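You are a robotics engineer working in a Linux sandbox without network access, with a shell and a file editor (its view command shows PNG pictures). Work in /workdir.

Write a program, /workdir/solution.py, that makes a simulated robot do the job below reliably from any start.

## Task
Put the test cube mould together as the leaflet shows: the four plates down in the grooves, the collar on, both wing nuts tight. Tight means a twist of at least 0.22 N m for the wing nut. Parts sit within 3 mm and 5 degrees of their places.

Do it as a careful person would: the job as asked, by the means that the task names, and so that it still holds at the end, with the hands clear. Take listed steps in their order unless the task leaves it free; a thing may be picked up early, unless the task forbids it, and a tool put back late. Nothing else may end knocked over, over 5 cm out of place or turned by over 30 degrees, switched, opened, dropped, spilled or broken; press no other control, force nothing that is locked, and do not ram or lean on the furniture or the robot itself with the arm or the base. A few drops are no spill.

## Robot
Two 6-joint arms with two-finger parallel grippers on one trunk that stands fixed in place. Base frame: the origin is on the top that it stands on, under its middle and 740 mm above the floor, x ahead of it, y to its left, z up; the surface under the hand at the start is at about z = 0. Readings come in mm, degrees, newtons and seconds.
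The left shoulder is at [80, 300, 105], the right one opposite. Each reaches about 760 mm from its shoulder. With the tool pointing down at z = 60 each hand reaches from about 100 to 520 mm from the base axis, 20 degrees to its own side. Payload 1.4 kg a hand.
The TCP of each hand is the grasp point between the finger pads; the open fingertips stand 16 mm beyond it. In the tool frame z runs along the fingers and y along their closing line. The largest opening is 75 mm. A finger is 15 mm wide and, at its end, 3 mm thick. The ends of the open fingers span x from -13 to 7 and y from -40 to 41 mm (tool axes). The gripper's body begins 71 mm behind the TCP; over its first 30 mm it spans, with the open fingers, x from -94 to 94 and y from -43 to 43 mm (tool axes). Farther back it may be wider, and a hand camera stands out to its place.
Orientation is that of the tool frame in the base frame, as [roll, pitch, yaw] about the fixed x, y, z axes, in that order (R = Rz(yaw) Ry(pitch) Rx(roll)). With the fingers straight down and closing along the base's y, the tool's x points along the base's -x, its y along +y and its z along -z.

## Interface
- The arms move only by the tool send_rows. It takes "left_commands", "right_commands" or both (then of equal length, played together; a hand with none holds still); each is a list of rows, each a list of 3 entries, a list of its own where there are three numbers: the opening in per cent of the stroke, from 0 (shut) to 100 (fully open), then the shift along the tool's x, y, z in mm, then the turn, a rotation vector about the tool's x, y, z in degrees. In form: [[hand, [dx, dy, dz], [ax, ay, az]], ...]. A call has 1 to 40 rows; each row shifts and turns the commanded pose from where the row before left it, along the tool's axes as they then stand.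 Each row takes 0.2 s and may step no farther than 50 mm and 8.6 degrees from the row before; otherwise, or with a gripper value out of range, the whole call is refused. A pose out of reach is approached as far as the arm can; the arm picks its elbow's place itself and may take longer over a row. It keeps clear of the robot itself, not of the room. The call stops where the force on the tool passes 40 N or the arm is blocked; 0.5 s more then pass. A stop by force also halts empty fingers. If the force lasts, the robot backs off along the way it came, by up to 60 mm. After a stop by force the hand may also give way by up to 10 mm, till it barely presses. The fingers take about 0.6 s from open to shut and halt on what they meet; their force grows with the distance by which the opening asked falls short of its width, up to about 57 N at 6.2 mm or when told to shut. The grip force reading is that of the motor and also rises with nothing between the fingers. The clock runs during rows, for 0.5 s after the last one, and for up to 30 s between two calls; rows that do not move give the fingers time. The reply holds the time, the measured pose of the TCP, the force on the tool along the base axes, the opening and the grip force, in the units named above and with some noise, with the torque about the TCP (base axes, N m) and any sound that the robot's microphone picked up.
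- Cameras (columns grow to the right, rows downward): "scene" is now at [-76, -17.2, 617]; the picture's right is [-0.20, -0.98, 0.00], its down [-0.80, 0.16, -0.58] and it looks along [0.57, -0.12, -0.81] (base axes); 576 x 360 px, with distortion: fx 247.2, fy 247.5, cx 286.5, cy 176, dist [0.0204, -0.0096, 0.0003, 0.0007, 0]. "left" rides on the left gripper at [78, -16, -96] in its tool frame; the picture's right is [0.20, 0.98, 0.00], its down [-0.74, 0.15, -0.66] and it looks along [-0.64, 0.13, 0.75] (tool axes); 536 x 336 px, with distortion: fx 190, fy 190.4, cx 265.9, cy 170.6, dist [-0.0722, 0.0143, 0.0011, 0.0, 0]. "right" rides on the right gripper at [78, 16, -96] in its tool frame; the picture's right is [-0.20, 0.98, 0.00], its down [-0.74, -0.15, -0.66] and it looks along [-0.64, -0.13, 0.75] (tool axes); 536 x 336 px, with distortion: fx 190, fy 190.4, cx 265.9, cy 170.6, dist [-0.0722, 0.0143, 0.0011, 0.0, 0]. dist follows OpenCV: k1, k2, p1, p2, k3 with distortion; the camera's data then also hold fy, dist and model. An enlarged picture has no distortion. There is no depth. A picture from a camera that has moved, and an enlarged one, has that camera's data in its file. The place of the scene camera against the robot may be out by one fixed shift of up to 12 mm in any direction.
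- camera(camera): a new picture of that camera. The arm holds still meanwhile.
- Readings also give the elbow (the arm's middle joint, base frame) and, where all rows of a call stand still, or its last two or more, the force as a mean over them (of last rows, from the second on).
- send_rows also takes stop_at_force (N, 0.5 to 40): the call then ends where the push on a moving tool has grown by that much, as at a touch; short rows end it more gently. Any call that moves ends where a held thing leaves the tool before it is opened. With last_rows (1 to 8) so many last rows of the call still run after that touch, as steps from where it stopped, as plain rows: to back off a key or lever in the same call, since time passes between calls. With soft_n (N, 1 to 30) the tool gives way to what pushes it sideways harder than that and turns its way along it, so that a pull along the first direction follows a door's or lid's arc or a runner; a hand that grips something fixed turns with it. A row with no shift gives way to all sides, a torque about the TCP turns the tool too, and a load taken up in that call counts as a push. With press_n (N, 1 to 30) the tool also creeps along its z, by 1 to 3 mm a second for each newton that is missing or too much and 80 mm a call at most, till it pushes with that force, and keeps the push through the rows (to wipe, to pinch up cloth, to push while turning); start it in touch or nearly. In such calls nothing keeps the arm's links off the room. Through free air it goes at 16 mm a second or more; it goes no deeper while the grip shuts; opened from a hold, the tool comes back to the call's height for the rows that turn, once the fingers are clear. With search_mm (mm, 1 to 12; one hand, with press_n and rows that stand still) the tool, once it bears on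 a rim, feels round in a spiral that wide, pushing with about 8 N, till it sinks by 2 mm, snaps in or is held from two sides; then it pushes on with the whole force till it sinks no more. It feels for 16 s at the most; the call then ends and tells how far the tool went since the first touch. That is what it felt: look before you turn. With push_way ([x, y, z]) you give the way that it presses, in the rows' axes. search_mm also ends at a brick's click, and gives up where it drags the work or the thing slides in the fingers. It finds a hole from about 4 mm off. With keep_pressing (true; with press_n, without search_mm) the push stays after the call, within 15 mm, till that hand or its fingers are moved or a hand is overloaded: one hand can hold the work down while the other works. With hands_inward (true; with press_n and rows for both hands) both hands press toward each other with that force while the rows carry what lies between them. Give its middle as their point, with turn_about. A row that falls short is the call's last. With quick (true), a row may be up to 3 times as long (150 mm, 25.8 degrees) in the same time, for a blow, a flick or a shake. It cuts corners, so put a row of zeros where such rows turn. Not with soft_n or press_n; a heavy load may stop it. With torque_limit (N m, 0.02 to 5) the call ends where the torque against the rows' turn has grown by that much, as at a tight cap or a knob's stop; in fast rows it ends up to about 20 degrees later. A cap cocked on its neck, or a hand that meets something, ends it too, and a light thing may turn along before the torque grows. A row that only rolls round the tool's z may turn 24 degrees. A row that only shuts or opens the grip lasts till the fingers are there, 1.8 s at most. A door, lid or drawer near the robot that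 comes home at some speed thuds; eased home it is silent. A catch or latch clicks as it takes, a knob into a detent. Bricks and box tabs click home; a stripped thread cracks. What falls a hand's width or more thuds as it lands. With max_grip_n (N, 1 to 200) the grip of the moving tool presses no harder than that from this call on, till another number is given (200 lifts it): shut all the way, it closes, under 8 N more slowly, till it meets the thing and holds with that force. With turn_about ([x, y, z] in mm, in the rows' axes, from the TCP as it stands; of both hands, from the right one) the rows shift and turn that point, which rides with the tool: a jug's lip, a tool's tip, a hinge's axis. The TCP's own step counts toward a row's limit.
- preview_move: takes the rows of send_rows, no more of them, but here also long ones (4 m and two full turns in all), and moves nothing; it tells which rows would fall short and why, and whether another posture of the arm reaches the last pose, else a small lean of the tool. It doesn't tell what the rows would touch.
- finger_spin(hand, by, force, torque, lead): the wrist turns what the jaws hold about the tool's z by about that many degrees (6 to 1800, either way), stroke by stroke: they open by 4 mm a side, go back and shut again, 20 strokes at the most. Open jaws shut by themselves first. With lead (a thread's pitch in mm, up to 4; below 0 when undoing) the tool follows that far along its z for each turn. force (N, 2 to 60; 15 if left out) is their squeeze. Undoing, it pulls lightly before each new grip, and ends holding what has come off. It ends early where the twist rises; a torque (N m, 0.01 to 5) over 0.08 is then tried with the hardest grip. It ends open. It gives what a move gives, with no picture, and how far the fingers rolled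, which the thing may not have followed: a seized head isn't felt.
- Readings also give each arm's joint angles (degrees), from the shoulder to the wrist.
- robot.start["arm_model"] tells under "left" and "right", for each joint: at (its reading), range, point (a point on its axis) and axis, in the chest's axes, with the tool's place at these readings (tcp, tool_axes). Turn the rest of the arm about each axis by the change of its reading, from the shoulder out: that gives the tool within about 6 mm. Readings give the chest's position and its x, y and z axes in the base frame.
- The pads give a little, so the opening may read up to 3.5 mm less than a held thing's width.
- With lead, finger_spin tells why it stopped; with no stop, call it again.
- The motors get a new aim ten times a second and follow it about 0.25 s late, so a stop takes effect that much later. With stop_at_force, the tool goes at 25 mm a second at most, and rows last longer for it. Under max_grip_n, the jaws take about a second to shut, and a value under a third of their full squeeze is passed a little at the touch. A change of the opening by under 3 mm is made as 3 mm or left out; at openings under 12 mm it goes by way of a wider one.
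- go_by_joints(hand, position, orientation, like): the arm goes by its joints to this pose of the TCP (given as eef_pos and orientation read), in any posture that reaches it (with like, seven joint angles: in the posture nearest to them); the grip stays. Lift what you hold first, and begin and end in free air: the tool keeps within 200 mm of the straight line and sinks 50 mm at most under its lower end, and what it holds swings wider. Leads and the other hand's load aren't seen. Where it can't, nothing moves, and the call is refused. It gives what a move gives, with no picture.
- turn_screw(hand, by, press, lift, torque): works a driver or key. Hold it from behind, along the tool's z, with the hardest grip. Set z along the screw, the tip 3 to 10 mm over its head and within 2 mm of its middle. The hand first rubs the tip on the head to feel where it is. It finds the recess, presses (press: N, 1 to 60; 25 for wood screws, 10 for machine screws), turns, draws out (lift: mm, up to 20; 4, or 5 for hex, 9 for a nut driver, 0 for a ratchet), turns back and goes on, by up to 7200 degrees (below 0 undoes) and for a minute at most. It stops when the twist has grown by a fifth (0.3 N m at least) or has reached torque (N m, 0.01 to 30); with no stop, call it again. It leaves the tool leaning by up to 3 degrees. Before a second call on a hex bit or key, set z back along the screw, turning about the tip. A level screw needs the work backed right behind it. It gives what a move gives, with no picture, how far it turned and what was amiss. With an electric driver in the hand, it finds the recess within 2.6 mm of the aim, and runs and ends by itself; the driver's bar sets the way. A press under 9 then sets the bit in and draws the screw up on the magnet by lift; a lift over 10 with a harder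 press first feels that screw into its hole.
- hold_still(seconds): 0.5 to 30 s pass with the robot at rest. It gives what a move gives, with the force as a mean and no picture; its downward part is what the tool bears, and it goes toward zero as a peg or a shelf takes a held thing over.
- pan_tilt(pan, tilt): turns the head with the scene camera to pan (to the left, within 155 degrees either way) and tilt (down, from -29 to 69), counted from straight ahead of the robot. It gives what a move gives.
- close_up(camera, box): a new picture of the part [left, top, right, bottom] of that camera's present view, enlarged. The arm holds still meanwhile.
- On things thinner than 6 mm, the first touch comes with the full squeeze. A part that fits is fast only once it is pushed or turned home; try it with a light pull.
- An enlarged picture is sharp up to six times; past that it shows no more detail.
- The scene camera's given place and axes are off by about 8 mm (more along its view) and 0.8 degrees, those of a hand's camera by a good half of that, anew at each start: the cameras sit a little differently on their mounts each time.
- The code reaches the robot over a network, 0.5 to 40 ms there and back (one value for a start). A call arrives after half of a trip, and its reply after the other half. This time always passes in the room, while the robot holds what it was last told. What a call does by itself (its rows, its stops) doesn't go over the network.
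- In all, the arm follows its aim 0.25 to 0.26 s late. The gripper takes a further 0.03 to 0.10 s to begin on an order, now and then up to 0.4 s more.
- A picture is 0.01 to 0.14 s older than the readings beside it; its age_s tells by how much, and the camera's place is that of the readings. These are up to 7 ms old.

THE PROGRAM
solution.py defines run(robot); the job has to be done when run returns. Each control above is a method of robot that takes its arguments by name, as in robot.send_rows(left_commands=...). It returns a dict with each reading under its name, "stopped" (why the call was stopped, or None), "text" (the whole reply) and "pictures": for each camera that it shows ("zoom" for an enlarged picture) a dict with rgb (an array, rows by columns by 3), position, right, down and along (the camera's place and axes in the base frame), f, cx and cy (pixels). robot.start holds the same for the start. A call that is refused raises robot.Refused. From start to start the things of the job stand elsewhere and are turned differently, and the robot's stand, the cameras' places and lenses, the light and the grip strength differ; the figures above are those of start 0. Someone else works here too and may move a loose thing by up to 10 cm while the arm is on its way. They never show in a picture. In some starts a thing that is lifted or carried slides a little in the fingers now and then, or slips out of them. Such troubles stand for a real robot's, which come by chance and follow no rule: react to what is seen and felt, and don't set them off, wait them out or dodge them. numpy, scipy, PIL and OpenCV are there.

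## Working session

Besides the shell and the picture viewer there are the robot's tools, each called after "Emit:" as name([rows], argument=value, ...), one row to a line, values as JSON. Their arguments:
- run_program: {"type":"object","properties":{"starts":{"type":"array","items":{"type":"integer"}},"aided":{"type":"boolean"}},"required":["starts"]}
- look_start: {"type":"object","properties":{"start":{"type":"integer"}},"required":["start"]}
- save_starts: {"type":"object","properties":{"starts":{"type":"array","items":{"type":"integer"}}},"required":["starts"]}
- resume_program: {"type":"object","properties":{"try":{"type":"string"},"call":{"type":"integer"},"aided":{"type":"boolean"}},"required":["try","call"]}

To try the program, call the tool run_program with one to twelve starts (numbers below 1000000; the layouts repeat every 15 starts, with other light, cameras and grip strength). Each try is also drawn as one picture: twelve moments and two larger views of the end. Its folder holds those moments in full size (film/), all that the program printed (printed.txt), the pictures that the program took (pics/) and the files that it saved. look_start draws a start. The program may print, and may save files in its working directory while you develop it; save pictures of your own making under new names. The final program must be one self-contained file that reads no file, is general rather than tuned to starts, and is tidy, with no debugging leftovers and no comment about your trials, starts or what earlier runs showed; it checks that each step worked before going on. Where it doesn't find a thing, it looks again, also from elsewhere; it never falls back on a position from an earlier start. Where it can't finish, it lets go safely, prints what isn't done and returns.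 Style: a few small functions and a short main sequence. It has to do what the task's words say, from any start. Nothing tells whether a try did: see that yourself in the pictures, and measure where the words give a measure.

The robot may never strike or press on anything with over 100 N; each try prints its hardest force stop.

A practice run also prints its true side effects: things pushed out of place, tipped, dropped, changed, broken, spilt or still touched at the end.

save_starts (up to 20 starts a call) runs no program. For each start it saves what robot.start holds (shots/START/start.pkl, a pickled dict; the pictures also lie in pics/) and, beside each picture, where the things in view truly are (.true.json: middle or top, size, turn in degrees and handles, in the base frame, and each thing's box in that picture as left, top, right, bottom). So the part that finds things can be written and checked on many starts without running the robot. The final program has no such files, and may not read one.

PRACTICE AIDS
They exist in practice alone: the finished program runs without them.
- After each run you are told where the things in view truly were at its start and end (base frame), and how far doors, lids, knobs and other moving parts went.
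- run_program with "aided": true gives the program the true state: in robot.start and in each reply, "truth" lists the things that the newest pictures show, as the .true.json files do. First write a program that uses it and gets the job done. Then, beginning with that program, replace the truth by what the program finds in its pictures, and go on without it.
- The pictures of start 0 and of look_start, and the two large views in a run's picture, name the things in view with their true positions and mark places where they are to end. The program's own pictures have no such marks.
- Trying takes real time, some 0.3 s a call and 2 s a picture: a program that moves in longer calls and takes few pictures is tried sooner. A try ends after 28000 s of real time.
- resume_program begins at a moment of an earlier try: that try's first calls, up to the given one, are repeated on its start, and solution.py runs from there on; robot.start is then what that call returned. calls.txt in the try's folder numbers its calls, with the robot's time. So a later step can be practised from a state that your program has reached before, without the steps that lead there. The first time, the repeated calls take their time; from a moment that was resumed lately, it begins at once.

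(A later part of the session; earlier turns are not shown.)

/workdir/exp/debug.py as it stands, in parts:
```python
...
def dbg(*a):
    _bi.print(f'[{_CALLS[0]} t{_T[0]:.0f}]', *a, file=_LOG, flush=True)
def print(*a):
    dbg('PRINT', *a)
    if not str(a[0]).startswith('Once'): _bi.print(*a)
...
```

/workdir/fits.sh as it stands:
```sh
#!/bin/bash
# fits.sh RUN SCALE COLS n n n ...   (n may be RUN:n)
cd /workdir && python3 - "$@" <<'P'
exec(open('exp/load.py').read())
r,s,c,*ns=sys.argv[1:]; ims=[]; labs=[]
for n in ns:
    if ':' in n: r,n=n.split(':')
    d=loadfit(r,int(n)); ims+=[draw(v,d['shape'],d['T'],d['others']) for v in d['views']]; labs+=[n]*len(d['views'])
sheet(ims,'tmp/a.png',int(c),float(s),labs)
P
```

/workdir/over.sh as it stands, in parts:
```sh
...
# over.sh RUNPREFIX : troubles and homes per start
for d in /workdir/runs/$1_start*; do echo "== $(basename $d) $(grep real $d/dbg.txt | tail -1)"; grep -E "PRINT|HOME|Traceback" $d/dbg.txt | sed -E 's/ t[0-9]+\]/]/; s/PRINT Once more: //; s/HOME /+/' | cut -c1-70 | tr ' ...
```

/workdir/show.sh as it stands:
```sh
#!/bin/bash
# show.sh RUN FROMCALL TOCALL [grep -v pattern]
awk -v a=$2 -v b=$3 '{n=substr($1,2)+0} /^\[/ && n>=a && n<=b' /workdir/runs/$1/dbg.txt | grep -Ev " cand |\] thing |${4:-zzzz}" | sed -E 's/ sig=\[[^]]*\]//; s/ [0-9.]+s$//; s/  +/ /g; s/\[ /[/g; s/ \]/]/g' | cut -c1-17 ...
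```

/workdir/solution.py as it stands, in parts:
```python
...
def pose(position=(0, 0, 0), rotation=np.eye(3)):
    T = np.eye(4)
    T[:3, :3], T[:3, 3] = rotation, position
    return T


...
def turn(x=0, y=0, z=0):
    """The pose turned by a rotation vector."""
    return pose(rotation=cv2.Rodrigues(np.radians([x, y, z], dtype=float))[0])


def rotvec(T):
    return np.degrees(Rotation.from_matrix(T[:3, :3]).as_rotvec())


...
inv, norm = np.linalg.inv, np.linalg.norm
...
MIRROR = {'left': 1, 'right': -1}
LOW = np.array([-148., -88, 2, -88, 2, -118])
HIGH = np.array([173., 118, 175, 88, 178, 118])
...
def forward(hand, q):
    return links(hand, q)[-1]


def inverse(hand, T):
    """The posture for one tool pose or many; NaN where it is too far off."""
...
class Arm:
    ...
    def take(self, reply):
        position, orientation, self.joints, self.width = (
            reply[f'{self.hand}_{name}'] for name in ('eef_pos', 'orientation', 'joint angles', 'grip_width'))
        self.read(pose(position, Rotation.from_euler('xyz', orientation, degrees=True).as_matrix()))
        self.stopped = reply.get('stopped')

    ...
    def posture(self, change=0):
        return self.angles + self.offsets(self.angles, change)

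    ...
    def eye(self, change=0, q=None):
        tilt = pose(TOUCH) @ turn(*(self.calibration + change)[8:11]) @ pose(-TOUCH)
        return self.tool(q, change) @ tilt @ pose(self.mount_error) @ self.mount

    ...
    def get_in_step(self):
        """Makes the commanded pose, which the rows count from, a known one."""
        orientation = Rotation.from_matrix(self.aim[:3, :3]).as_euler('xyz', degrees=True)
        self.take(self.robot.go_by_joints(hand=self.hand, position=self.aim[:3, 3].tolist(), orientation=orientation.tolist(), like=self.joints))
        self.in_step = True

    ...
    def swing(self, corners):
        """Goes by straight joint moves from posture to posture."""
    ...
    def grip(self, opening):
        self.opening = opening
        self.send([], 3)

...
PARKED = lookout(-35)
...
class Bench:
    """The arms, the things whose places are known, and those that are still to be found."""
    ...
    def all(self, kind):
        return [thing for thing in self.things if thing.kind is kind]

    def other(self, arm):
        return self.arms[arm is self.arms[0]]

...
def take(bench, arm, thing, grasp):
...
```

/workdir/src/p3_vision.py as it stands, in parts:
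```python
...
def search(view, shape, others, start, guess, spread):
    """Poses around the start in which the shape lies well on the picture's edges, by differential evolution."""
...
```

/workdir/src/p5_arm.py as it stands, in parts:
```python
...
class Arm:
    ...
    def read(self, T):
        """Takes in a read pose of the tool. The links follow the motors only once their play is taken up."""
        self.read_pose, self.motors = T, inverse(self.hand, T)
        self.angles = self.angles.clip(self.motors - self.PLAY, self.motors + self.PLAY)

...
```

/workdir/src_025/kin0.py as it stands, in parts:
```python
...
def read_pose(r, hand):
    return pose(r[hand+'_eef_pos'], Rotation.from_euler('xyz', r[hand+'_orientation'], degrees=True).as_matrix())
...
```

View /workdir/tmp/a.png

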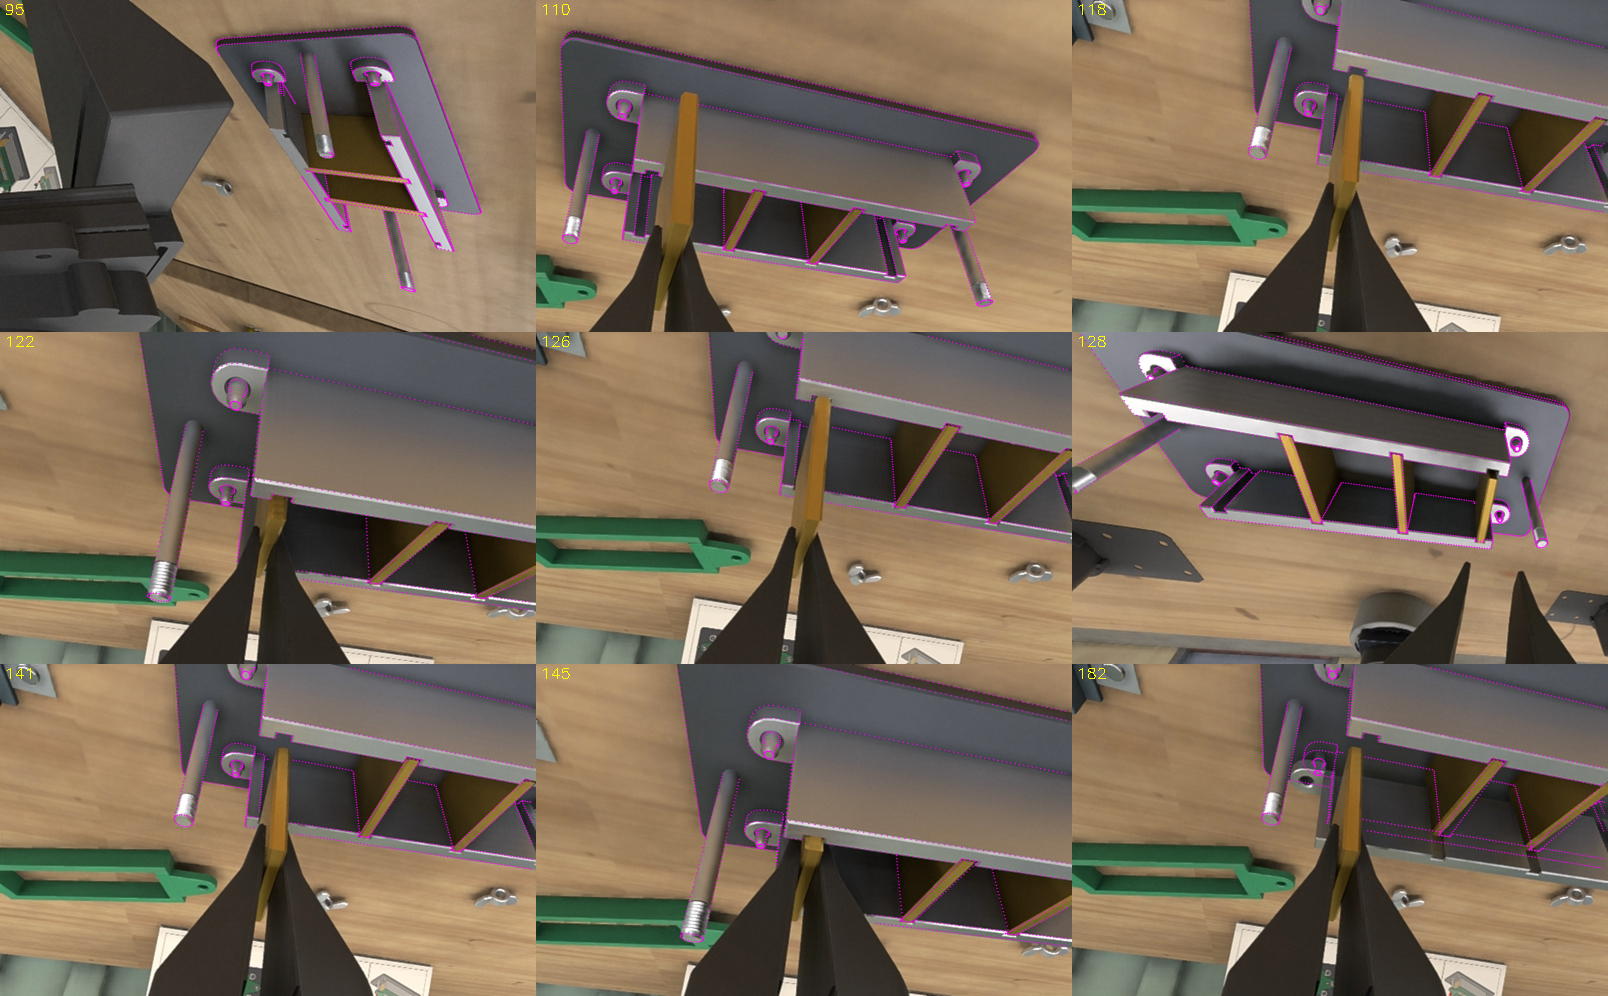

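```bash
cd /workdir && ./fits.sh 028_start34 0.5 3 85 89 92 96; cat exp/h2.py | head -40
```

```text
exec(open('exp/load.py').read())
name=sys.argv[1]; N=int(sys.argv[2])
state,name,mid,data=pickle.load(open(f'tmp/hunt_{name}.pkl','rb')); b=loadstate(state); kind=next(k for k in KINDS if k.name==name)
b.things=[t for t in b.things if not (t.kind is kind and (kind is SIDE or t.middle[1]>-130))]
left=1 if kind is SIDE else 2
M=b.mould.T; sides=[s for s in FITTINGS[0].seats if b.mould.shape.contains(apply(s,[(0,0,25)]))[0]]
others=[(t.shape,t.T) for t in b.things]
same=[(t.shape,t.T) for t in b.things if t.kind.colour in (kind.colour,'paper')]+([(POSTS,M)]+[(SIDE.shape,M@s) for s in sides] if kind is SIDE else [])
W=[]
for d in data:
    v=View(d['pic'],d['T'],[(Shape(s,spacing=99),T) for s,T in d['own']]); tone=wood_tone(v); b.wood[0]=tone if tone is not None else b.wood.get(0,(5,.5,.1))
    like=2*colours(v,b.wood[0])[kind.colour]-1; base=v.cover([(Shape(BASE.shape.solids[:1],spacing=99),M)],2); cov=v.cover(same,3); bare=base&~cov&~v.blind
    if kind.colour=='metal' and bare.any(): like=np.where(base,np.minimum(like,np.clip((v.tone[...,0]-np.percentile(v.tone[...,0][bare],35)-.3)*4,-.3,1)),like)
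    like=np.float32(np.where(cov,np.minimum(like,0),like))
    t0=time.time(); W.append(Testimony(v,like,cov,others))
if 'show' in sys.argv: sheet([np.uint8(np.dstack([(w.likeness+1)*127,(w.depths.clip(100,400)-100)*.8,(w.edges.max(0)+.3)*255])) for w in W[:9]],'tmp/a.png',3,1,[d['n'] for d in data[:9]])
OFF=np.array([0,0,0.])
rng=np.random.default_rng(1)
for trial in range(N):
    while True:
        k=rng.choice(len(W),3,replace=False); w=np.array([data[i]['way'] for i in k])
        if (cdist(w,w)+np.eye(3)).min()>.25: break
    t0=time.time(); m,fit=Inquest([W[i] for i in k],kind.shape,others,np.array([mid+rng.normal(size=3)*(10,10,0)+OFF])).verdict()
    print([data[i]['n'] for i in k],f'{time.time()-t0:.1f}s',f'{m:.2f} {fit.score:.2f}',fmt(inv(M)@fit.T))
    for A in []: print('    ',apply(inv(M),apply(A,kind.shape.middle))-apply(inv(M),mid),fmt(inv(M)@A))
```

View /workdir/tmp/a.png

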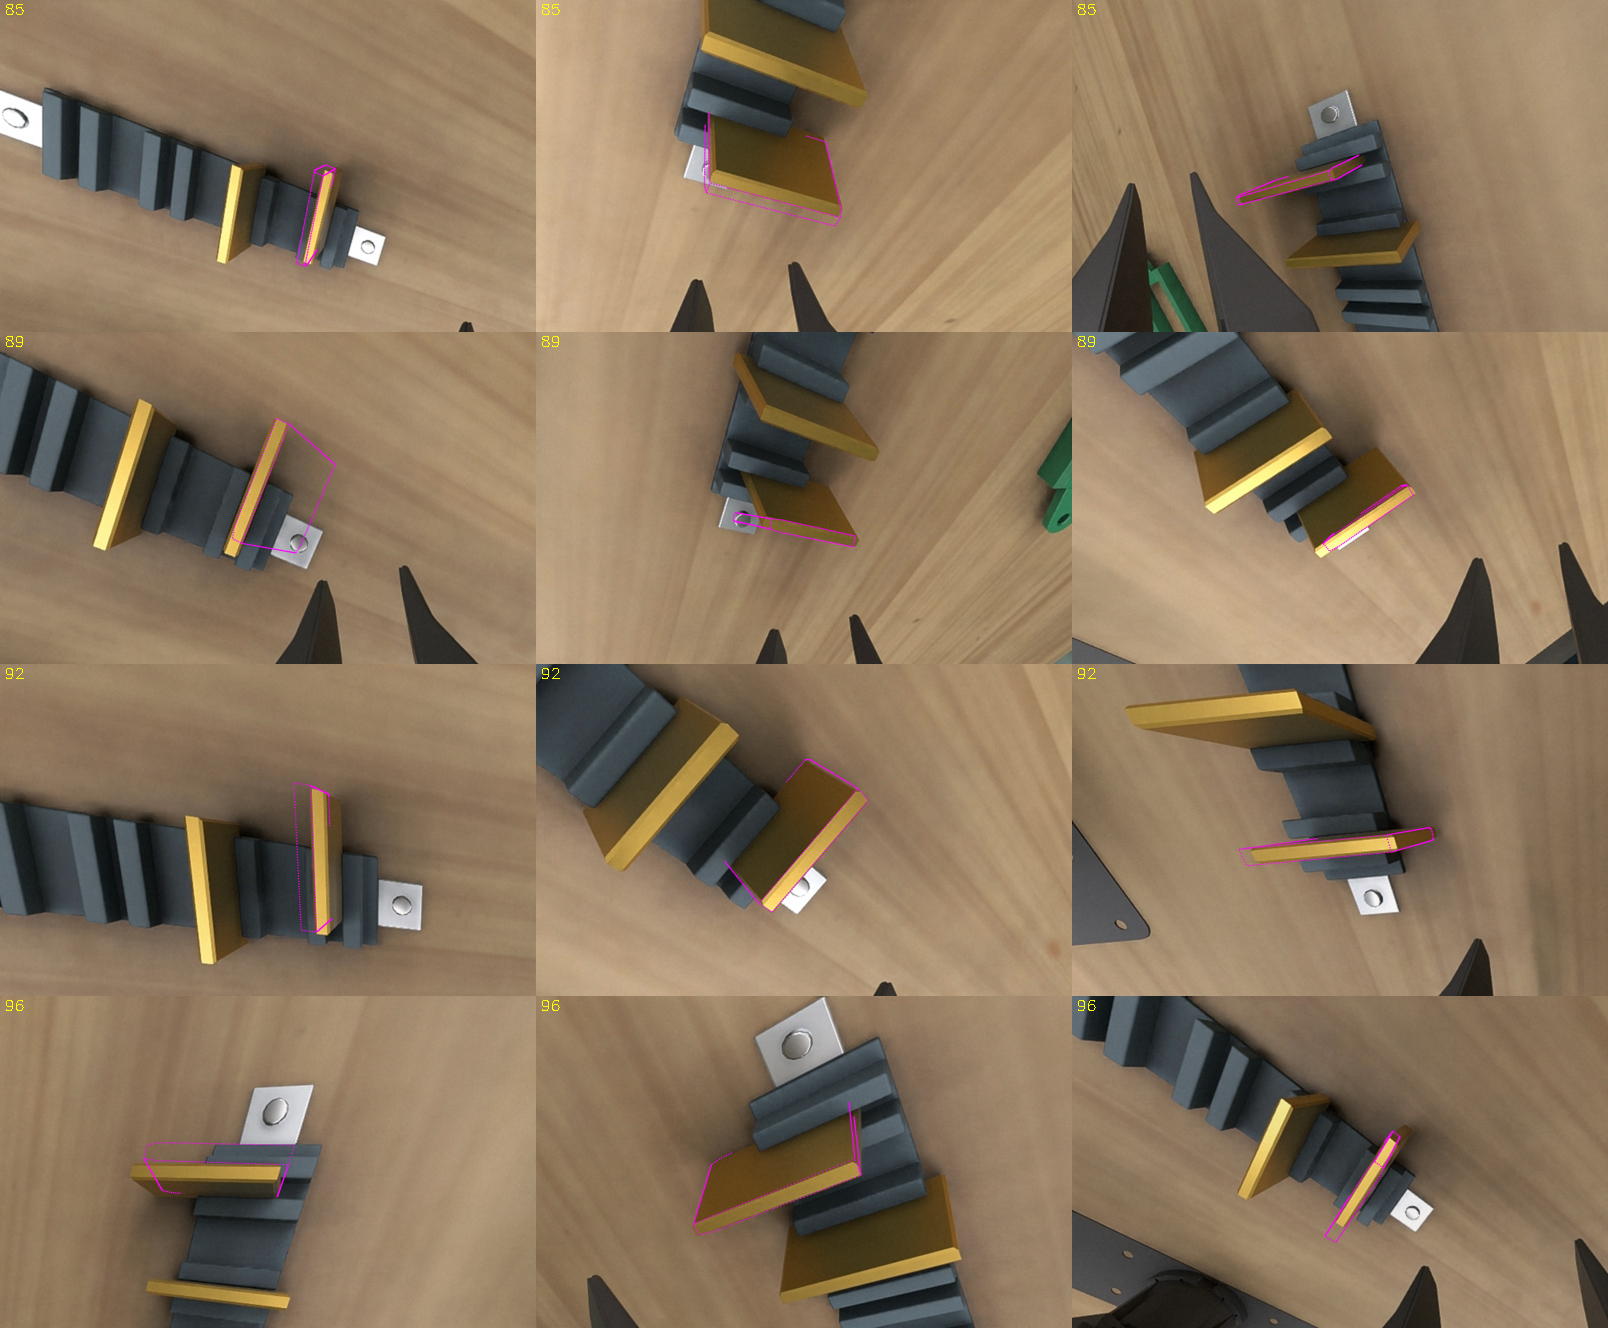

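```bash
cd /workdir
./show.sh 028_start37 865 900 'cand|swing' | cut -c1-200 | head -60;  ./show.sh 028_start32 555 567 'cand|swing' | cut -c1-200 | head -30
```

```text
[865 t2073] HOME nut
[866 t2075] grip right 34 -> 33.8 force 0.0
[868 t2082] fit#283 mould sc=0.76 su=6 (377.0,-48.0,-0.3|-0.3,0.3,-28.6) d=[0. -1.4 0.4 -0.2 0.3 -0.1]
[869 t2082] fit#284 nut sc=0.69 su=1 (482.9,-103.5,77.7|0.5,-0.1,66.2) d=[0.1 0.3 0.6 0.1 0.3 -0.]
[869 t2082] NUT 120 gap 0.20 off [0.2 0.1 0.5 0.3 -0. -0.] 
[870 t2085] line right {'stop_at_force': 25} miss [1.3 -0.2 -0.1 0.1 -0.5 -0.] F=[7.8 3.5 0.7] w=33.8 
[871 t2086] line right miss [5.7 2.3 -0.2 0.4 -1.2 0.1] F=[-9. -4.4 -5.7] w=33.8 
[872 t2087] line right miss [-0.1 -0.3 -1.7 -0. -0.1 0.1] F=[8.1 3.5 0.3] w=33.8 
[872 t2087] settle right (482.5,-105.0,120.1|179.8,13.1,-113.9) miss [-0.1 -0.3 -1.7 -0. -0.1 0.1]
[873 t2089] line right {'stop_at_force': 22} miss [-10.7 -5. 1.1 -1.3 2.9 0.2] F=[7.9 3. 2.5] w=33.8 
[874 t2090] grip right 34 -> 33.8 force 0.1
[875 t2092] TROUBLE the nut was not caught
[875 t2092] PRINT Once more: the nut was not caught
[876 t2094] grip right 34 -> 33.8 force 0.0
[878 t2097] fit#285 mould sc=0.77 su=12 (376.1,-46.0,-0.3|-0.1,0.4,-28.5) d=[-0.9 0.5 0.3 -0.1 0.2 0.]
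[879 t2097] fit#286 nut sc=0.67 su=3 (482.3,-103.1,77.8|0.5,-0.1,66.1) d=[-0.6 0.6 0.6 0.1 0.3 -0.1]
[879 t2097] NUT 120 gap 0.20 off [0.2 0.6 0.6 0.3 0. -0.1] 
[880 t2099] line right {'stop_at_force': 25} miss [5.7 2.6 0.2 0.8 -1.1 -0.1] F=[6.3 3.4 1.5] w=33.8 
[881 t2100] line right miss [5.1 2.3 0.2 0.7 -1.1 -0.2] F=[6.7 2.9 0.2] w=33.8 
[882 t2101] line right miss [7.2 3.5 1.3 0.7 -1.7 -0.1] F=[-4.5 -1.7 -2.8] w=33.8 
[882 t2101] settle right (482.6,-105.0,120.1|179.8,13.1,-114.0) miss [7.2 3.5 1.3 0.7 -1.7 -0.1]
[883 t2104] line right {'stop_at_force': 22} miss [-26.6 -12.8 -1.1 -3.2 6.2 -0.1] F=[8.9 4.3 1.9] w=33.8 
[884 t2105] grip right 34 -> 33.8 force 0.1
[885 t2107] TROUBLE the nut was not caught
[885 t2107] PRINT Once more: the nut was not caught
[886 t2108] grip right 34 -> 33.8 force 0.0
[888 t2110] fit#287 mould sc=0.78 su=18 (376.4,-45.9,0.5|-0.0,0.2,-28.4) d=[-0.8 0.5 1.1 -0.1 0.1 0.1]
[889 t2110] fit#288 nut sc=0.71 su=5 (482.2,-103.0,78.3|0.5,-0.2,57.2) d=[-0.7 0.8 1.2 0.2 0.2 -8.8]
[889 t2110] NUT 120 gap 0.20 off [0.3 0.7 1.1 0.2 -0.1 -8.8] 
[890 t2112] line right {'stop_at_force': 25} miss [1. 1.4 -0.4 0.1 -0. 0.6] F=[-4.9 -1.4 -4.2] w=33.8 
[891 t2113] line right miss [-1.5 -1.5 -1.7 -0.5 0.5 0.1] F=[6.2 4.1 1.6] w=33.8 
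[892 t2114] line right miss [-5.2 -3.1 -1. -0.7 1. -0.1] F=[6.7 3.4 1.3] w=33.8 
[892 t2114] settle right (482.4,-104.9,120.1|179.8,13.0,-122.8) miss [-5.2 -3.1 -1. -0.7 1. -0.1]
[893 t2116] line right {'stop_at_force': 22} miss [-29.6 -14.2 2.7 -3.3 6.8 -0.1] F=[9.1 3.9 3.] w=33.8 
[894 t2118] grip right 34 -> 33.8 force 0.1
[895 t2120] TROUBLE the nut was not caught
[895 t2120] PRINT Once more: the nut was not caught
[896 t2121] grip right 34 -> 33.8 force 0.0
[898 t2124] fit#289 mould sc=0.77 su=13 (375.7,-46.2,-1.3|-0.1,0.4,-28.5) d=[-1.4 0.2 -0.6 -0.1 0.2 -0.]
[899 t2124] fit#290 nut sc=0.63 su=2 (482.5,-103.5,77.1|-0.3,0.1,49.9) d=[-0.5 0.4 -0. -0.4 -0.3 -7.4]
[899 t2124] NUT 120 gap 0.20 off [-0. 0.3 -0. -0.5 0.1 -7.4] 
[900 t2126] line right miss [-5.5 -2.1 -0.8 -0.6 1.4 0.1] F=[7.4 4.3 1.1] w=33.8 
[555 t1308] SCREW right (377.2,-60.3,81.5|0.3,-0.2,112.0) want 187.5 step 7.5 -> 187.2 False twist [-0.17, 0.12, -0.02] -> [0.01, -0.16, 0.08] dz -1.1 w 14.9 F=[-6. -4. 1
[556 t1310] grip right 34 -> 33.8 force 0.1
[558 t1313] grip right 34 -> 33.8 force 0.1
[561 t1324] fit#210 mould sc=0.74 su=2 (277.3,6.8,-0.5|-0.0,0.4,-34.0) d=[0.1 -0.2 -0.5 0.1 -0. -0.]
[562 t1324] fit#211 nut sc=0.55 su=1 (376.7,-60.3,80.9|-0.5,0.3,-73.2) d=[-0.4 -0. 0. 0. 0.2 2.]
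[562 t1324] NUT 120 gap 3.55 off [-0.1 -0.3 0. -0.2 0.1 2.] 
[563 t1326] line right miss [1.1 0.3 -1.5 -0.1 -0.3 0.1] F=[-5. -5. -2.6] w=33.8 
[564 t1327] line right miss [0.7 0.3 -0.9 -0. -0.2 0.3] F=[1.2 1.2 1.] w=33.8 
[564 t1327] settle right (377.7,-61.5,123.9|179.7,13.2,-73.2) miss [0.7 0.3 -0.9 -0. -0.2 0.3]
[565 t1329] line right {'stop_at_force': 22} miss [-2.1 -0.4 3.7 0.1 0.2 -0.2] F=[-0.6 -0.6 0.8] w=33.8 
[566 t1330] grip right 34 -> 33.8 force 0.0
[567 t1332] TROUBLE the nut was not caught
[567 t1332] PRINT Once more: the nut was not caught
```

```bash
cd /workdir && for s in 30 31 32 33 36 37 39 40 42 44; do echo "== $s"; grep -E "CORNER|WORK plate|HOME plate" runs/028_start$s/dbg.txt | sed -E 's/ +/ /g; s/\[ /[/g' | awk '/CORNER/{printf "C(%s %s %s %s) ", $4,$5,$6,$9} /WORK plate to 44/{printf "%s ", ($7=="True"?"in":"MISS")} /WORK plate to 2/{printf "%s ", ($7=="True"?"home":"STUCK" $8)} /HOME/{print ""}'; done
```

```text
== 30
C([-0.6 0.5 -7.2 0.3]) in home 
C([-0.8 0.2 -9.8 -0.2]) in home 
C([-0.3 1.2 -8.1 0.) in STUCKz=[-47.8 C([-0.6 1.7 -7.8 0.2]) in STUCKz=[-47.8 C([0.5 1.8 -8.1 0.2]) in STUCKz=[-45.4 C([1.3 1.7 -6.7 0.1]) in home 
C([0.9 0.3 -7.4 0.3]) in home 
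== 31
C([-0.3 -0.6 -7.4 0.3]) in home 
C([1.1 -0.1 -7.7 0.1]) in home 
C([-0. 0.2 -7.7 0.4]) in home 
C([0.8 0. -6.9 0.5]) in home 
== 32
C([0.8 0.4 -5.6 0.) in home 
C([-0.9 0.2 -8.5 0.2]) in home 
C([-0.7 1. -6.6 0.4]) in home 
C([0.2 0.9 -8.1 0.3]) in home 
== 33
C([-0.4 -2. -8.5 0.3]) in home 
C([-3.5 1.3 -1.6 0.1]) MISS C([0.9 -0.1 -7.5 0.4]) in home 
C([0.5 -2. -7.2 0.1]) in home 
C([-5.9 1.4 -2.7 0.6]) MISS C([-5.6 0.9 -2.4 0.9]) MISS C([-6.4 0.5 -2. 0.9]) MISS C([-6.1 -1.5 -2.2 0.7]) MISS C([-5.6 -0.7 -2.3 0.9]) MISS C([-4.7 -0.9 -2.7 0.4]) MISS C([2.4 0.3 -8.5 -0.1]) in home 
== 36
C([-1.6 0.5 -7.7 0.5]) in home 
C([-1.2 0. -9.6 0.) in home 
C([-2.3 0.6 -6.6 0.8]) in home 
C([-2.1 1.4 -8.7 0.3]) in home 
== 37
C([-3.3 -0.3 -0.5 -0.1]) MISS C([-2. -0.1 -1.3 0.1]) MISS C([-2. 1.5 -1.1 0.) MISS C([1.2 0.1 -7.2 -0.) in home 
C([1.1 -0.2 -6.9 -0.1]) in home 
C([2.3 -1. -2.6 0.1]) MISS C([-0.4 0.1 -7.5 0.2]) in home 
C([-1.1 1.4 -6.6 0.2]) in home 
== 39
C([-0.9 1. -7.9 0.4]) in home 
C([-9.4 1.5 -0.4 -0.) MISS C([-8.4 2.3 -0.7 0.1]) MISS C([0.6 0.8 -8.3 0.1]) in home 
C([-0.4 0.8 -6.9 0.5]) in home 
C([-0.8 0.8 -5.9 0.3]) in STUCKz=[-47.2 C([-0.9 0.5 -8.1 0.3]) in STUCKz=[-47.8 C([-1.6 0.2 -8.6 0.7]) in STUCKz=[-47.6 C([-1.6 -0.4 -7. 0.3]) in home 
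== 40
C([-1. -0.8 -7.8 0.2]) in home 
C([-0.7 -1. -7.9 0.4]) in home 
C([-1.3 -0.8 -8.3 0.5]) in home 
C([6.5 0.2 -2.1 0.1]) MISS C([-1.9 0.6 -6.4 0.6]) in home 
== 42
C([1.9 -0.5 -7. -0.2]) in home 
C([1.1 -0.9 -8.1 -0.1]) in home 
C([1. -0.4 -5.4 -0.2]) in home 
C([-0.7 -0. -7.7 0.2]) in home 
== 44
C([0.6 0.9 -6.5 0.2]) in home 
C([1.4 0.7 -8.8 0.1]) in home 
C([2. -0.6 -5.4 0.3]) in home 
C([1.5 -1.6 -6.1 -0.) in home 
```

```bash
cd /workdir && awk '/^\[20[0-9] /,/^\[296 /' runs/028_start33/dbg.txt | grep -E "^ \[|SIGHT|CORNER|DEPTH|held moved|PLAN|swing" | sed -E 's/ +/ /g; s/\[ /[/g' | cut -c1-150 | head -80
```

```text
[201 t541] swing right n=2 to [-35. -15. 85. 80. 57. 103.] miss [-0.8 -0.7 0.3 0. -0.1 -0.6]
[204 t554] swing left n=1 to [77.2 47.5 38.5 79.9 128.1 72.2] miss [0.2 -0.8 1.1 -0.4 -0.4 0.7]
[206 t556] swing left n=1 to [76.7 48.6 47.7 72.9 127.7 72.6] miss [0.1 -0.7 1.6 -1.3 0.2 -0.3]
[214 t566] held moved [0. -0.2 -0.1 0.2 1.6 -0.6] w 5.5
[214 t566] PLAN 0.7 insert left (84.0,0.0,8.0|0.0,0.0,90.0) 0.6s
[215 t576] swing left n=2 to [81.5 -42. 130.6 75.7 127.8 64.5] miss [-0.2 -0. -0.8 0.6 -0.7 -0.8]
[217 t580] swing left n=1 to [63.7 -42. 137.7 57.1 121.2 44.5] miss [-0.4 0.1 -0.2 0.5 -0.1 0.1]
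[219 t580] held moved [0.3 -0.1 -0.2 -0.1 0.5 0.1] w 5.5
[222 t583] held moved [-0.2 -0. -0.1 0.1 -0.2 -0. ] w 5.5
[222 t583] SIGHT [-0.6 -0.9 56.9 0. 0.4 0. ] ekf [-0.6 0.3 57. -0. 0.3 0. ]
 [[-0. 1.3 52.7 0.2 7.3 2.1 0.2 -0.1 -3. ]
 [-5.9 1.4 47.3 0.1 1.4 0.6 2.1 1.1 6.8]]
[226 t604] CORNER [-5.9 1.4 -2.7 0.1 1.4 0.6]
[228 t612] held moved [-0. -0. -0. -0.1 -0.2 -0.1] w 5.5
[228 t612] SIGHT [-6.9 2.4 49. 0.3 1.6 0.2] ekf [-7. 2.9 48.8 0. 1.4 0.2]
[228 t612] DEPTH [-5.7 2.5 49.7 0.3 1.6 0.2]
[231 t617] held moved [0.2 -0. 0.1 -0.1 -0.2 0.1] w 5.5
[231 t617] SIGHT [-0.7 -0.1 56.5 0.2 0.4 0.2] ekf [-0.6 0.6 56.8 -0.2 0.4 -0.1]
 [[1. 0.7 51.8 0. 7.4 2.1 0.9 -0.8 -5.2]
 [-5.6 0.9 47.6 0.4 1.6 0.9 3.8 1.7 8.5]]
[235 t637] CORNER [-5.6 0.9 -2.4 0.4 1.6 0.9]
[237 t645] held moved [-0.1 0. 0. 0. -0.2 -0.1] w 5.5
[237 t645] SIGHT [-5.6 1.5 49.4 0.1 2. 0.6] ekf [-5.3 2.1 49. -0.2 1.8 0.5]
[237 t645] DEPTH [-4.9 1.6 49.8 0.1 2. 0.6]
[241 t651] held moved [-0.2 -0. 0.1 -0.1 -0.5 0.2] w 5.5
[241 t651] SIGHT [-0.3 -1.8 56.1 -0.2 0.3 -0.1] ekf [0.2 -0.4 56.3 -0.3 0.3 -0.2]
 [[2. -0.9 51.5 0.3 6.8 2.2 0.4 0.5 -2.7]
 [-6.4 0.5 48. 0.2 1.6 0.9 4.8 1.8 10.9]]
[245 t671] CORNER [-6.4 0.5 -2. 0.2 1.6 0.9]
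[247 t679] held moved [-0.3 0. 0.2 0.1 -0.2 0. ] w 5.5
[247 t679] SIGHT [-6.8 1.7 50.2 0.1 2.1 -0.2] ekf [-6.8 2.3 50. -0.2 2. -0.3]
[247 t679] DEPTH [-7.1 1.6 50.1 0.1 2.1 -0.2]
[252 t686] held moved [0. 0. 0.2 -0. 0.2 -0. ] w 5.5
[252 t686] SIGHT [0.7 0.1 55.6 0.3 -0.4 -0.2] ekf [0.5 -0.5 55.7 -0.1 -0.4 -0.1]
 [[0.7 -1.4 51.4 -0.6 7.5 2.1 -0.2 -0.5 -3.5]
 [-6.1 -1.5 47.8 -0.3 1.7 0.7 5. 0.9 12.1]]
[256 t706] CORNER [-6.1 -1.5 -2.2 -0.3 1.7 0.7]
[258 t714] held moved [-0.1 0. 0.1 0.1 0. -0.1] w 5.5
[258 t714] SIGHT [-7.9 -1. 49.9 0. 1.8 1. ] ekf [-7.7 -1.7 48.5 -0.6 1.6 0.9]
[258 t714] DEPTH [-7.8 -0.9 50. 0. 1.8 1. ]
[263 t721] held moved [0.1 0. 0.1 -0. 0.1 0. ] w 5.5
[263 t721] SIGHT [1.1 -2.1 54.6 -0.3 -0.5 -0.3] ekf [1.2 -2.2 54.5 -0.6 -0.5 -0.3]
 [[0.6 -1.9 50.1 -0.8 7.7 2.1 -0.1 -1.2 -3.1]
 [-5.6 -0.7 47.7 0. 1.9 0.9 4.2 -0.3 11.2]]
[267 t742] CORNER [-5.6 -0.7 -2.3 0. 1.9 0.9]
[269 t750] held moved [-0.1 0. 0.2 0. -0.1 -0.1] w 5.5
[269 t750] SIGHT [-7.3 0.8 49.6 0.7 2.4 0.7] ekf [-7.1 -0.1 48. -0. 2. 0.6]
[269 t750] DEPTH [-6.9 0.9 49.9 0.7 2.4 0.7]
[274 t757] held moved [0. -0. 0.2 -0. 0. 0.2] w 5.5
[274 t757] SIGHT [-1. -0.5 56.8 0.2 0.2 0.3] ekf [-1. 0.4 57. 0.2 0.2 0.3]
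 [[2.6 -2.1 49.6 -0.4 7.1 2.1 0.7 -0.7 -3.3]
 [-4.7 -0.9 47.3 0. 1.4 0.4 4.5 0.2 10.9]]
[278 t777] CORNER [-4.7 -0.9 -2.7 0. 1.4 0.4]
[280 t786] held moved [0.1 0. 0.1 0. 0.1 -0.1] w 5.5
[280 t786] SIGHT [-5.4 2.4 49.7 0.9 1.8 0.5] ekf [-5.6 1.6 48.2 0.1 1.5 0.6]
[280 t786] DEPTH [-5.1 2.5 49.9 0.9 1.8 0.5]
[286 t793] held moved [-0. -0. 0.1 0. -0. 0. ] w 5.5
[286 t793] SIGHT [0.1 -0.6 57.1 -0. 0.4 -0.4] ekf [0.2 -0.1 57.2 -0.1 0.3 -0.4]
 [[2.6 -1.2 48.6 -0.1 7. 2.2 0.7 0.6 -3.3]
 [2.4 0.3 41.5 0.3 -0.4 -0.1 0.2 2.7 1.7]]
[290 t813] CORNER [2.4 0.3 -8.5 0.3 -0.4 -0.1]
[294 t820] PLAN 0.7 pick left collar(364.2,81.8,-0.3|-0.0,0.0,-114.7) g0 0.5s
[297 t836] swing left n=2 to [31.5 21.8 84.5 73.7 90. -83.2] miss [-0.2 -0.6 0.9 -1.3 0.6 -0. ]
[299 t839] swing left n=1 to [42.3 26.7 88.9 64.3 90. -72.4] miss [0.1 0.3 0. -0.4 0. 0.1]
[309 t852] held moved [0.5 -0.4 0.3 -0.2 -0.2 -0.3] w 67.8
[309 t852] PLAN 1.9 insert left (0.0,0.0,58.0|0.0,0.0,180.0) 0.2s
[310 t859] swing left n=2 to [56.6 -10.2 113.2 77.2 90.1 -44.6] miss [0. 0.2 -0.6 0. -0.4 0.5]
[312 t864] swing left n=2 to [66.7 1.9 107.7 70.7 90. -34.5] miss [0.2 0.3 0.2 -0.2 -0.1 0.2]
[314 t864] held moved [-0.3 -0.1 0.1 0.1 0.1 -0. ] w 67.8
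[317 t867] held moved [0.1 0. -0.1 -0.2 0. -0. ] w 67.8
[317 t867] SIGHT [0.3 -0.7 22.2 0.1 0.4 -0. ] ekf [-0.1 -0.4 22.3 0.1 0.1 0. ]
[328 t917] PLAN 2.5 pick left nut(201.4,328.4,7.5|88.8,-0.8,86.9) g27 3.0s
[330 t930] swing left n=2 to [-3.7 25.4 110.8 80.4 94.1 -5.5] miss [-0.5 -0.7 0.2 0.4 0.5 -0.4]
[337 t945] swing left n=1 to [30.9 -6.5 104.4 78.5 123.4 -67.1] miss [0.5 0.7 -0.9 -0.2 -0.4 0.4]
[340 t949] swing left n=1 to [20. 7.9 112.8 74.5 126.3 -21.9] miss [-0.4 -0.5 0.3 0.1 -0.2 -0.5]
[343 t955] swing left n=1 to [-17. -24. 123.4 68.9 97.5 -43.1] miss [-0.3 0.1 -0.4 0.3 0.1 0.2]
[346 t960] swing left n=1 to [9.6 0.3 119. 65.9 108.3 -79.1] miss [0.4 0.2 0.1 -0.2 0.2 0.3]
[348 t960] PLAN 3.0 pick left nut(198.8,327.6,9.0|-90.0,0.0,-91.2) g6 2.4s
[350 t978] swing left n=1 to [-4.6 25.9 110.5 81.5 93.6 -4.6] miss [-0.4 -0.5 0.5 -0.3 0.1 -0.1]
[358 t996] swing left n=2 to [-32.3 -59.2 126.9 78. 93.9 101.3] miss [-2.1 0.9 -1.3 0.3 -0.4 -1.9]
```

```bash
cd /workdir && python3 - <<'E'
import re,glob,numpy as np
np.set_printoptions(precision=1,suppress=True,linewidth=200)
for s in (30,31,32,33,36,37,39,40,42,44):
    L=open(f'runs/028_start{s}/dbg.txt').read().split('\n'); sw=''; 
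    for i,l in enumerate(L):
        if 'swing' in l: sw=re.search(r'to (\[.*?\])',l).group(1)
        if 'corner trace' in l:
            a,b=[np.array(re.findall(r'-?\d+\.\d*',x),float) for x in L[i+1:i+3]]
            e=np.sign(a[4])
            print(s,l.split()[0],'OK  ' if b[2]<45.5 else 'MISS', f'x {a[0]*e:5.1f} y {a[1]:5.1f} z {a[2]-48.8:5.1f} pitch {a[4]*e:4.1f} Fx {a[6]*e:5.1f} Fz {a[8]:5.1f} | x {b[0]*e:5.1f} y {b[1]:5.1f} z {b[2]-50:5.1f}', re.sub(' +',' ',sw))
E
```

```text
30 [160 OK   x   0.6 y   2.4 z   1.0 pitch  7.4 Fx   5.1 Fz  -3.7 | x   0.6 y   0.5 z  -7.2 [55.7 37.6 54.5 78.3 99.1 42.8]
30 [186 OK   x   0.6 y   1.8 z   0.5 pitch  7.4 Fx   3.7 Fz  -3.8 | x   0.8 y   0.2 z  -9.8 [49.9 26.7 71.9 70.9 98.1 37.3]
30 [214 OK   x  -0.6 y   2.0 z   0.0 pitch  7.5 Fx   4.7 Fz  -3.4 | x   0.3 y   1.2 z  -8.1 [40.1 30.1 67.6 81.8 89.8 28.2]
30 [225 OK   x  -0.2 y   2.2 z  -0.3 pitch  7.3 Fx   4.7 Fz  -4.6 | x   0.6 y   1.7 z  -7.8 [40.1 30.1 67.6 81.8 89.8 28.2]
30 [237 OK   x  -1.2 y   2.0 z   0.5 pitch  7.7 Fx   4.0 Fz  -3.0 | x  -0.5 y   1.8 z  -8.1 [40.1 30.1 67.6 81.8 89.8 28.2]
30 [249 OK   x  -1.5 y   3.5 z   0.7 pitch  7.7 Fx   4.2 Fz  -2.7 | x  -1.3 y   1.7 z  -6.7 [40.1 30.1 67.6 81.8 89.8 28.2]
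30 [303 OK   x   0.5 y   0.4 z   0.4 pitch  7.4 Fx   2.0 Fz  -2.9 | x   0.9 y   0.3 z  -7.4 [ 37.8 3.1 101.3 66.7 100.6 47.9]
31 [119 OK   x   0.5 y   0.3 z   0.5 pitch  7.7 Fx   0.8 Fz   0.5 | x   0.3 y  -0.6 z  -7.4 [ 18.6 -1.1 106.1 74.7 89.7 -78.8]
31 [147 OK   x   1.3 y  -0.6 z   0.5 pitch  7.3 Fx   0.2 Fz  -3.5 | x   1.1 y  -0.1 z  -7.7 [ 15.9 10.8 93.4 75.5 88.9 -81.4]
31 [176 OK   x  -0.9 y   1.3 z   1.1 pitch  7.7 Fx  -0.5 Fz  -2.2 | x   0.0 y   0.2 z  -7.7 [ 8.8 23. 76. 81.3 103.7 91.6]
31 [280 OK   x  -1.2 y   1.5 z   1.4 pitch  8.0 Fx   0.2 Fz  -0.4 | x  -0.8 y   0.0 z  -6.9 [ 11.4 -14.4 116.4 77. 77.2 -85.4]
32 [127 OK   x  -0.6 y   2.2 z   3.3 pitch  7.7 Fx   5.4 Fz  -3.1 | x  -0.8 y   0.4 z  -5.6 [58.4 31.1 65.3 81.3 89.9 3.1]
32 [157 OK   x   0.9 y   1.0 z   0.8 pitch  7.1 Fx   5.4 Fz  -3.1 | x   0.9 y   0.2 z  -8.5 [67. 21. 79.7 66.1 92.3 11.5]
32 [186 OK   x   0.3 y   1.8 z   1.5 pitch  7.7 Fx   5.0 Fz  -2.7 | x   0.7 y   1.0 z  -6.6 [ 41.7 21.8 78.7 66.3 86.2 -12.8]
32 [213 OK   x  -0.8 y   2.2 z   0.2 pitch  7.7 Fx   5.8 Fz  -3.2 | x  -0.2 y   0.9 z  -8.1 [50.7 33.3 62.4 83.7 89.6 -5. ]
33 [120 OK   x  -0.2 y  -0.3 z   0.6 pitch  7.7 Fx   0.8 Fz  -2.6 | x   0.4 y  -2.0 z  -8.5 [ 78.3 23.7 76.9 79.5 89.2 -90.8]
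33 [153 MISS x   0.4 y  -0.5 z   2.5 pitch  7.4 Fx   1.1 Fz  -3.3 | x  -3.5 y   1.3 z  -1.6 [ 64.6 -22.2 124.2 61. 111.8 50.2]
33 [164 OK   x   1.3 y   0.6 z   1.6 pitch  7.7 Fx   0.8 Fz  -3.8 | x   0.9 y  -0.1 z  -7.5 [ 64.6 -22.2 124.2 61. 111.8 50.2]
33 [195 OK   x  -0.7 y   0.0 z   0.5 pitch  7.6 Fx  -0.2 Fz   0.8 | x  -0.5 y  -2.0 z  -7.2 [ 70.8 12.1 91. 79.1 75.6 -98.3]
33 [226 MISS x  -0.0 y   1.3 z   3.9 pitch  7.3 Fx   0.2 Fz  -3.0 | x  -5.9 y   1.4 z  -2.7 [ 63.7 -42. 137.7 57.1 121.2 44.5]
33 [235 MISS x   1.0 y   0.7 z   3.0 pitch  7.4 Fx   0.9 Fz  -5.2 | x  -5.6 y   0.9 z  -2.4 [ 63.7 -42. 137.7 57.1 121.2 44.5]
33 [245 MISS x   2.0 y  -0.9 z   2.7 pitch  6.8 Fx   0.4 Fz  -2.7 | x  -6.4 y   0.5 z  -2.0 [ 63.7 -42. 137.7 57.1 121.2 44.5]
33 [256 MISS x   0.7 y  -1.4 z   2.6 pitch  7.5 Fx  -0.2 Fz  -3.5 | x  -6.1 y  -1.5 z  -2.2 [ 63.7 -42. 137.7 57.1 121.2 44.5]
33 [267 MISS x   0.6 y  -1.9 z   1.3 pitch  7.7 Fx  -0.1 Fz  -3.1 | x  -5.6 y  -0.7 z  -2.3 [ 63.7 -42. 137.7 57.1 121.2 44.5]
33 [278 MISS x   2.6 y  -2.1 z   0.8 pitch  7.1 Fx   0.7 Fz  -3.3 | x  -4.7 y  -0.9 z  -2.7 [ 63.7 -42. 137.7 57.1 121.2 44.5]
33 [290 OK   x   2.6 y  -1.2 z  -0.2 pitch  7.0 Fx   0.7 Fz  -3.3 | x   2.4 y   0.3 z  -8.5 [ 63.7 -42. 137.7 57.1 121.2 44.5]
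36 [119 OK   x   0.7 y   2.6 z   0.4 pitch  7.7 Fx   4.7 Fz  -3.6 | x   1.6 y   0.5 z  -7.7 [40.7 29.3 68.6 81.4 90.4 13.7]
36 [148 OK   x   0.2 y   2.1 z  -0.3 pitch  7.2 Fx   3.9 Fz  -3.2 | x   1.2 y   0.0 z  -9.6 [33.3 13.8 89.5 63. 91.8 6.8]
36 [179 OK   x   2.2 y   1.7 z   0.6 pitch  7.1 Fx   4.1 Fz  -3.7 | x   2.3 y   0.6 z  -6.6 [ 52.6 9.9 95.2 50.8 101.1 23.7]
36 [207 OK   x   2.3 y   2.0 z   0.4 pitch  7.1 Fx   3.2 Fz  -3.4 | x   2.1 y   1.4 z  -8.7 [ 23.3 -8.6 119.6 30. 87.5 -2.2]
37 [120 MISS x  -2.1 y  -0.3 z   2.2 pitch  7.6 Fx   4.8 Fz  -3.7 | x  -3.3 y  -0.3 z  -0.5 [ 42.4 23.9 75.5 67.3 85.7 -19.2]
37 [131 MISS x  -0.4 y  -0.3 z   0.5 pitch  7.4 Fx   5.1 Fz  -3.2 | x  -2.0 y  -0.1 z  -1.3 [ 42.4 23.9 75.5 67.3 85.7 -19.2]
37 [141 MISS x  -1.9 y   2.6 z   2.8 pitch  8.0 Fx   5.2 Fz  -3.2 | x  -2.0 y   1.5 z  -1.1 [ 42.4 23.9 75.5 67.3 85.7 -19.2]
37 [153 OK   x   0.7 y  -1.4 z   2.4 pitch  7.3 Fx   4.4 Fz  -2.6 | x   1.2 y   0.1 z  -7.2 [ 42.4 23.9 75.5 67.3 85.7 -19.2]
37 [180 OK   x   0.4 y  -1.6 z   1.2 pitch  7.2 Fx   5.9 Fz  -4.0 | x   1.1 y  -0.2 z  -6.9 [ 51.5 35. 59.5 85.2 90.2 -11.2]
37 [229 MISS x   1.0 y   0.8 z   1.5 pitch  7.4 Fx   5.4 Fz  -3.7 | x  -2.3 y  -1.0 z  -2.6 [ 35. 30.2 66.4 71.5 84. -26.9]
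37 [240 OK   x   0.3 y   1.9 z  -0.5 pitch  6.9 Fx   4.9 Fz  -3.2 | x   0.4 y   0.1 z  -7.5 [ 35. 30.2 66.4 71.5 84. -26.9]
37 [290 OK   x   0.9 y   1.3 z   2.4 pitch  6.9 Fx   5.4 Fz  -4.2 | x   1.1 y   1.4 z  -6.6 [ 28.9 39.9 50. 79.1 83.2 -33.1]
39 [149 OK   x  -0.5 y   0.8 z   4.1 pitch  7.9 Fx  -0.1 Fz  -1.7 | x  -0.9 y   1.0 z  -7.9 [ 22.5 -2.5 107.5 75.3 90.8 98.2]
39 [222 MISS x   0.8 y   0.8 z   1.9 pitch  7.2 Fx   5.4 Fz  -2.8 | x  -9.4 y   1.5 z  -0.4 [76.1 24.8 81.9 34.2 90. -0.5]
39 [233 MISS x   0.9 y   0.7 z   2.1 pitch  7.4 Fx   6.2 Fz  -2.8 | x  -8.4 y   2.3 z  -0.7 [76.1 24.8 81.9 34.2 90. -0.5]
39 [243 OK   x   0.4 y   0.7 z   1.4 pitch  7.3 Fx   4.2 Fz  -2.2 | x   0.6 y   0.8 z  -8.3 [76.1 24.8 81.9 34.2 90. -0.5]
39 [275 OK   x  -0.2 y  -0.8 z   2.0 pitch  7.6 Fx   0.4 Fz  -2.5 | x  -0.4 y   0.8 z  -6.9 [ 24.7 -14.5 117.8 77.2 90.7 100.3]
39 [302 OK   x  -0.6 y  -0.5 z   4.8 pitch  8.0 Fx  -1.5 Fz  -2.1 | x  -0.8 y   0.8 z  -5.9 [14.5 9.2 97.7 73.3 78. 90.2]
39 [313 OK   x  -0.4 y  -0.5 z   5.7 pitch  7.8 Fx  -0.8 Fz  -1.6 | x  -0.9 y   0.5 z  -8.1 [14.5 9.2 97.7 73.3 78. 90.2]
39 [323 OK   x  -1.9 y  -0.8 z   4.0 pitch  7.9 Fx  -0.1 Fz  -2.5 | x  -1.6 y   0.2 z  -8.6 [14.5 9.2 97.7 73.3 78. 90.2]
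39 [336 OK   x  -1.1 y  -1.9 z   4.7 pitch  7.9 Fx  -0.3 Fz  -2.2 | x  -1.6 y  -0.4 z  -7.0 [14.5 9.2 97.7 73.3 78. 90.2]Traceback (most recent call last):
  File "<stdin>", line 6, in <module>
AttributeError: 'NoneType' object has no attribute 'group'
```

```bash
cd /workdir && cat > exp/prev.py <<'E'

def run(robot):
    import pickle, re
    b = Bench(robot); rng = np.random.default_rng(0); out = []
    for arm in b.arms:
        arm.swing([np.r_[arm.posture()[0], PARKED[1:4], arm.posture()[4:]], PARKED]); arm.grip(0)
    def rows(arm, qs, opening):
        T = [arm.aim] + list(forward(arm.hand, qs)); steps = [inv(a) @ c for a, c in zip(T, T[1:])]
        return [[opening / .75, s[:3, 3].tolist(), rotvec(s).tolist()] for s in steps]
    arm = b.arms[0]
    # what is commanded after falling short?
    def raw(rs):
        r = robot.send_rows(left_commands=rs); arm.take(r); print('RAW', r['text'].split('\n')[-3:], arm.joints, arm.read_pose[:3, 3].round(1)); return r
    q = inverse('left', arm.aim); print('aim', q)
    qs = np.array([q + np.eye(6)[3] * d for d in (4, 7, 10, 13, 16, 19)])
    aim0 = arm.aim
    r = raw(rows(arm, qs, 0) + [[0, [0, 0, 0], [0, 0, 0]]] * 2); print(r['text'])
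    raw([[50, [0, 0, 0], [0, 0, 0]]] * 3)
    k = int(re.search(r'row (\d+)', r['text']).group(1)); arm.aim = forward('left', qs[k - 1]); print('assume row', k, qs[k - 1])
    raw(rows(arm, np.array([q + np.eye(6)[3] * d for d in (7, 3, 0, 0, 0)]), 0))
    arm.aim = aim0; arm.in_step = False; arm.opening = 0; arm.get_in_step(); print('resynced', arm.joints)
    for arm in b.arms:
        s = MIRROR[arm.hand]
        for q0 in ([30, 10, 80, 80, 90, 0], [55, 25, 55, 80, 90, 30], [115, -10, 100, 80, 90, 0], [0, -10, 100, 80, 90, 0]):
            arm.swing([np.array([arm.posture()[0], *q0[1:]], float), np.array(q0, float)]); q0 = inverse(arm.hand, arm.aim)
            for n in range(110 if s > 0 else 45):
                for _ in range(3000):
                    kind = n % 4 if q0[0] < 100 else n % 2
                    centre = [(0, 0), (60, 300 * s), (60, -300 * s), (60, -100 * s)][kind]
                    p = np.r_[centre + rng.normal(size=2) * (50, 50, 70, 90)[kind], rng.uniform(10, 220)]
                    T = pose(p) @ turn(*(rng.normal(size=2) * 25), 0) @ turn(z=rng.uniform(0, 360)) @ turn(y=180)
                    q1 = inverse(arm.hand, T)
                    if np.isfinite(q1).all() and (q1 > LOW + 2).all() and (q1 < HIGH - 2).all() and q1[2] > 25 and abs(q1[0] - q0[0]) < 75: break
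                else: continue
                qs = q0 + (q1 - q0) * (np.linspace(0, 1, 41)[1:, None])**.7; opening = (0, 52, 75)[n % 3]
                try: text = robot.preview_move(**{arm.hand + '_commands': rows(arm, qs, opening)})['text']
                except robot.Refused as e: text = 'REFUSED ' + str(e)
                out.append(dict(hand=arm.hand, qs=qs, opening=opening, text=text, other=inverse(b.other(arm).hand, b.other(arm).aim)))
                if n < 2: print(text)
        arm.swing([np.r_[arm.posture()[0], PARKED[1:]], PARKED])
    pickle.dump(out, open('prev.pkl', 'wb'))
E
cat src/p[1-9]_*.py exp/prev.py > solution.py
```

```text
(no output)
```

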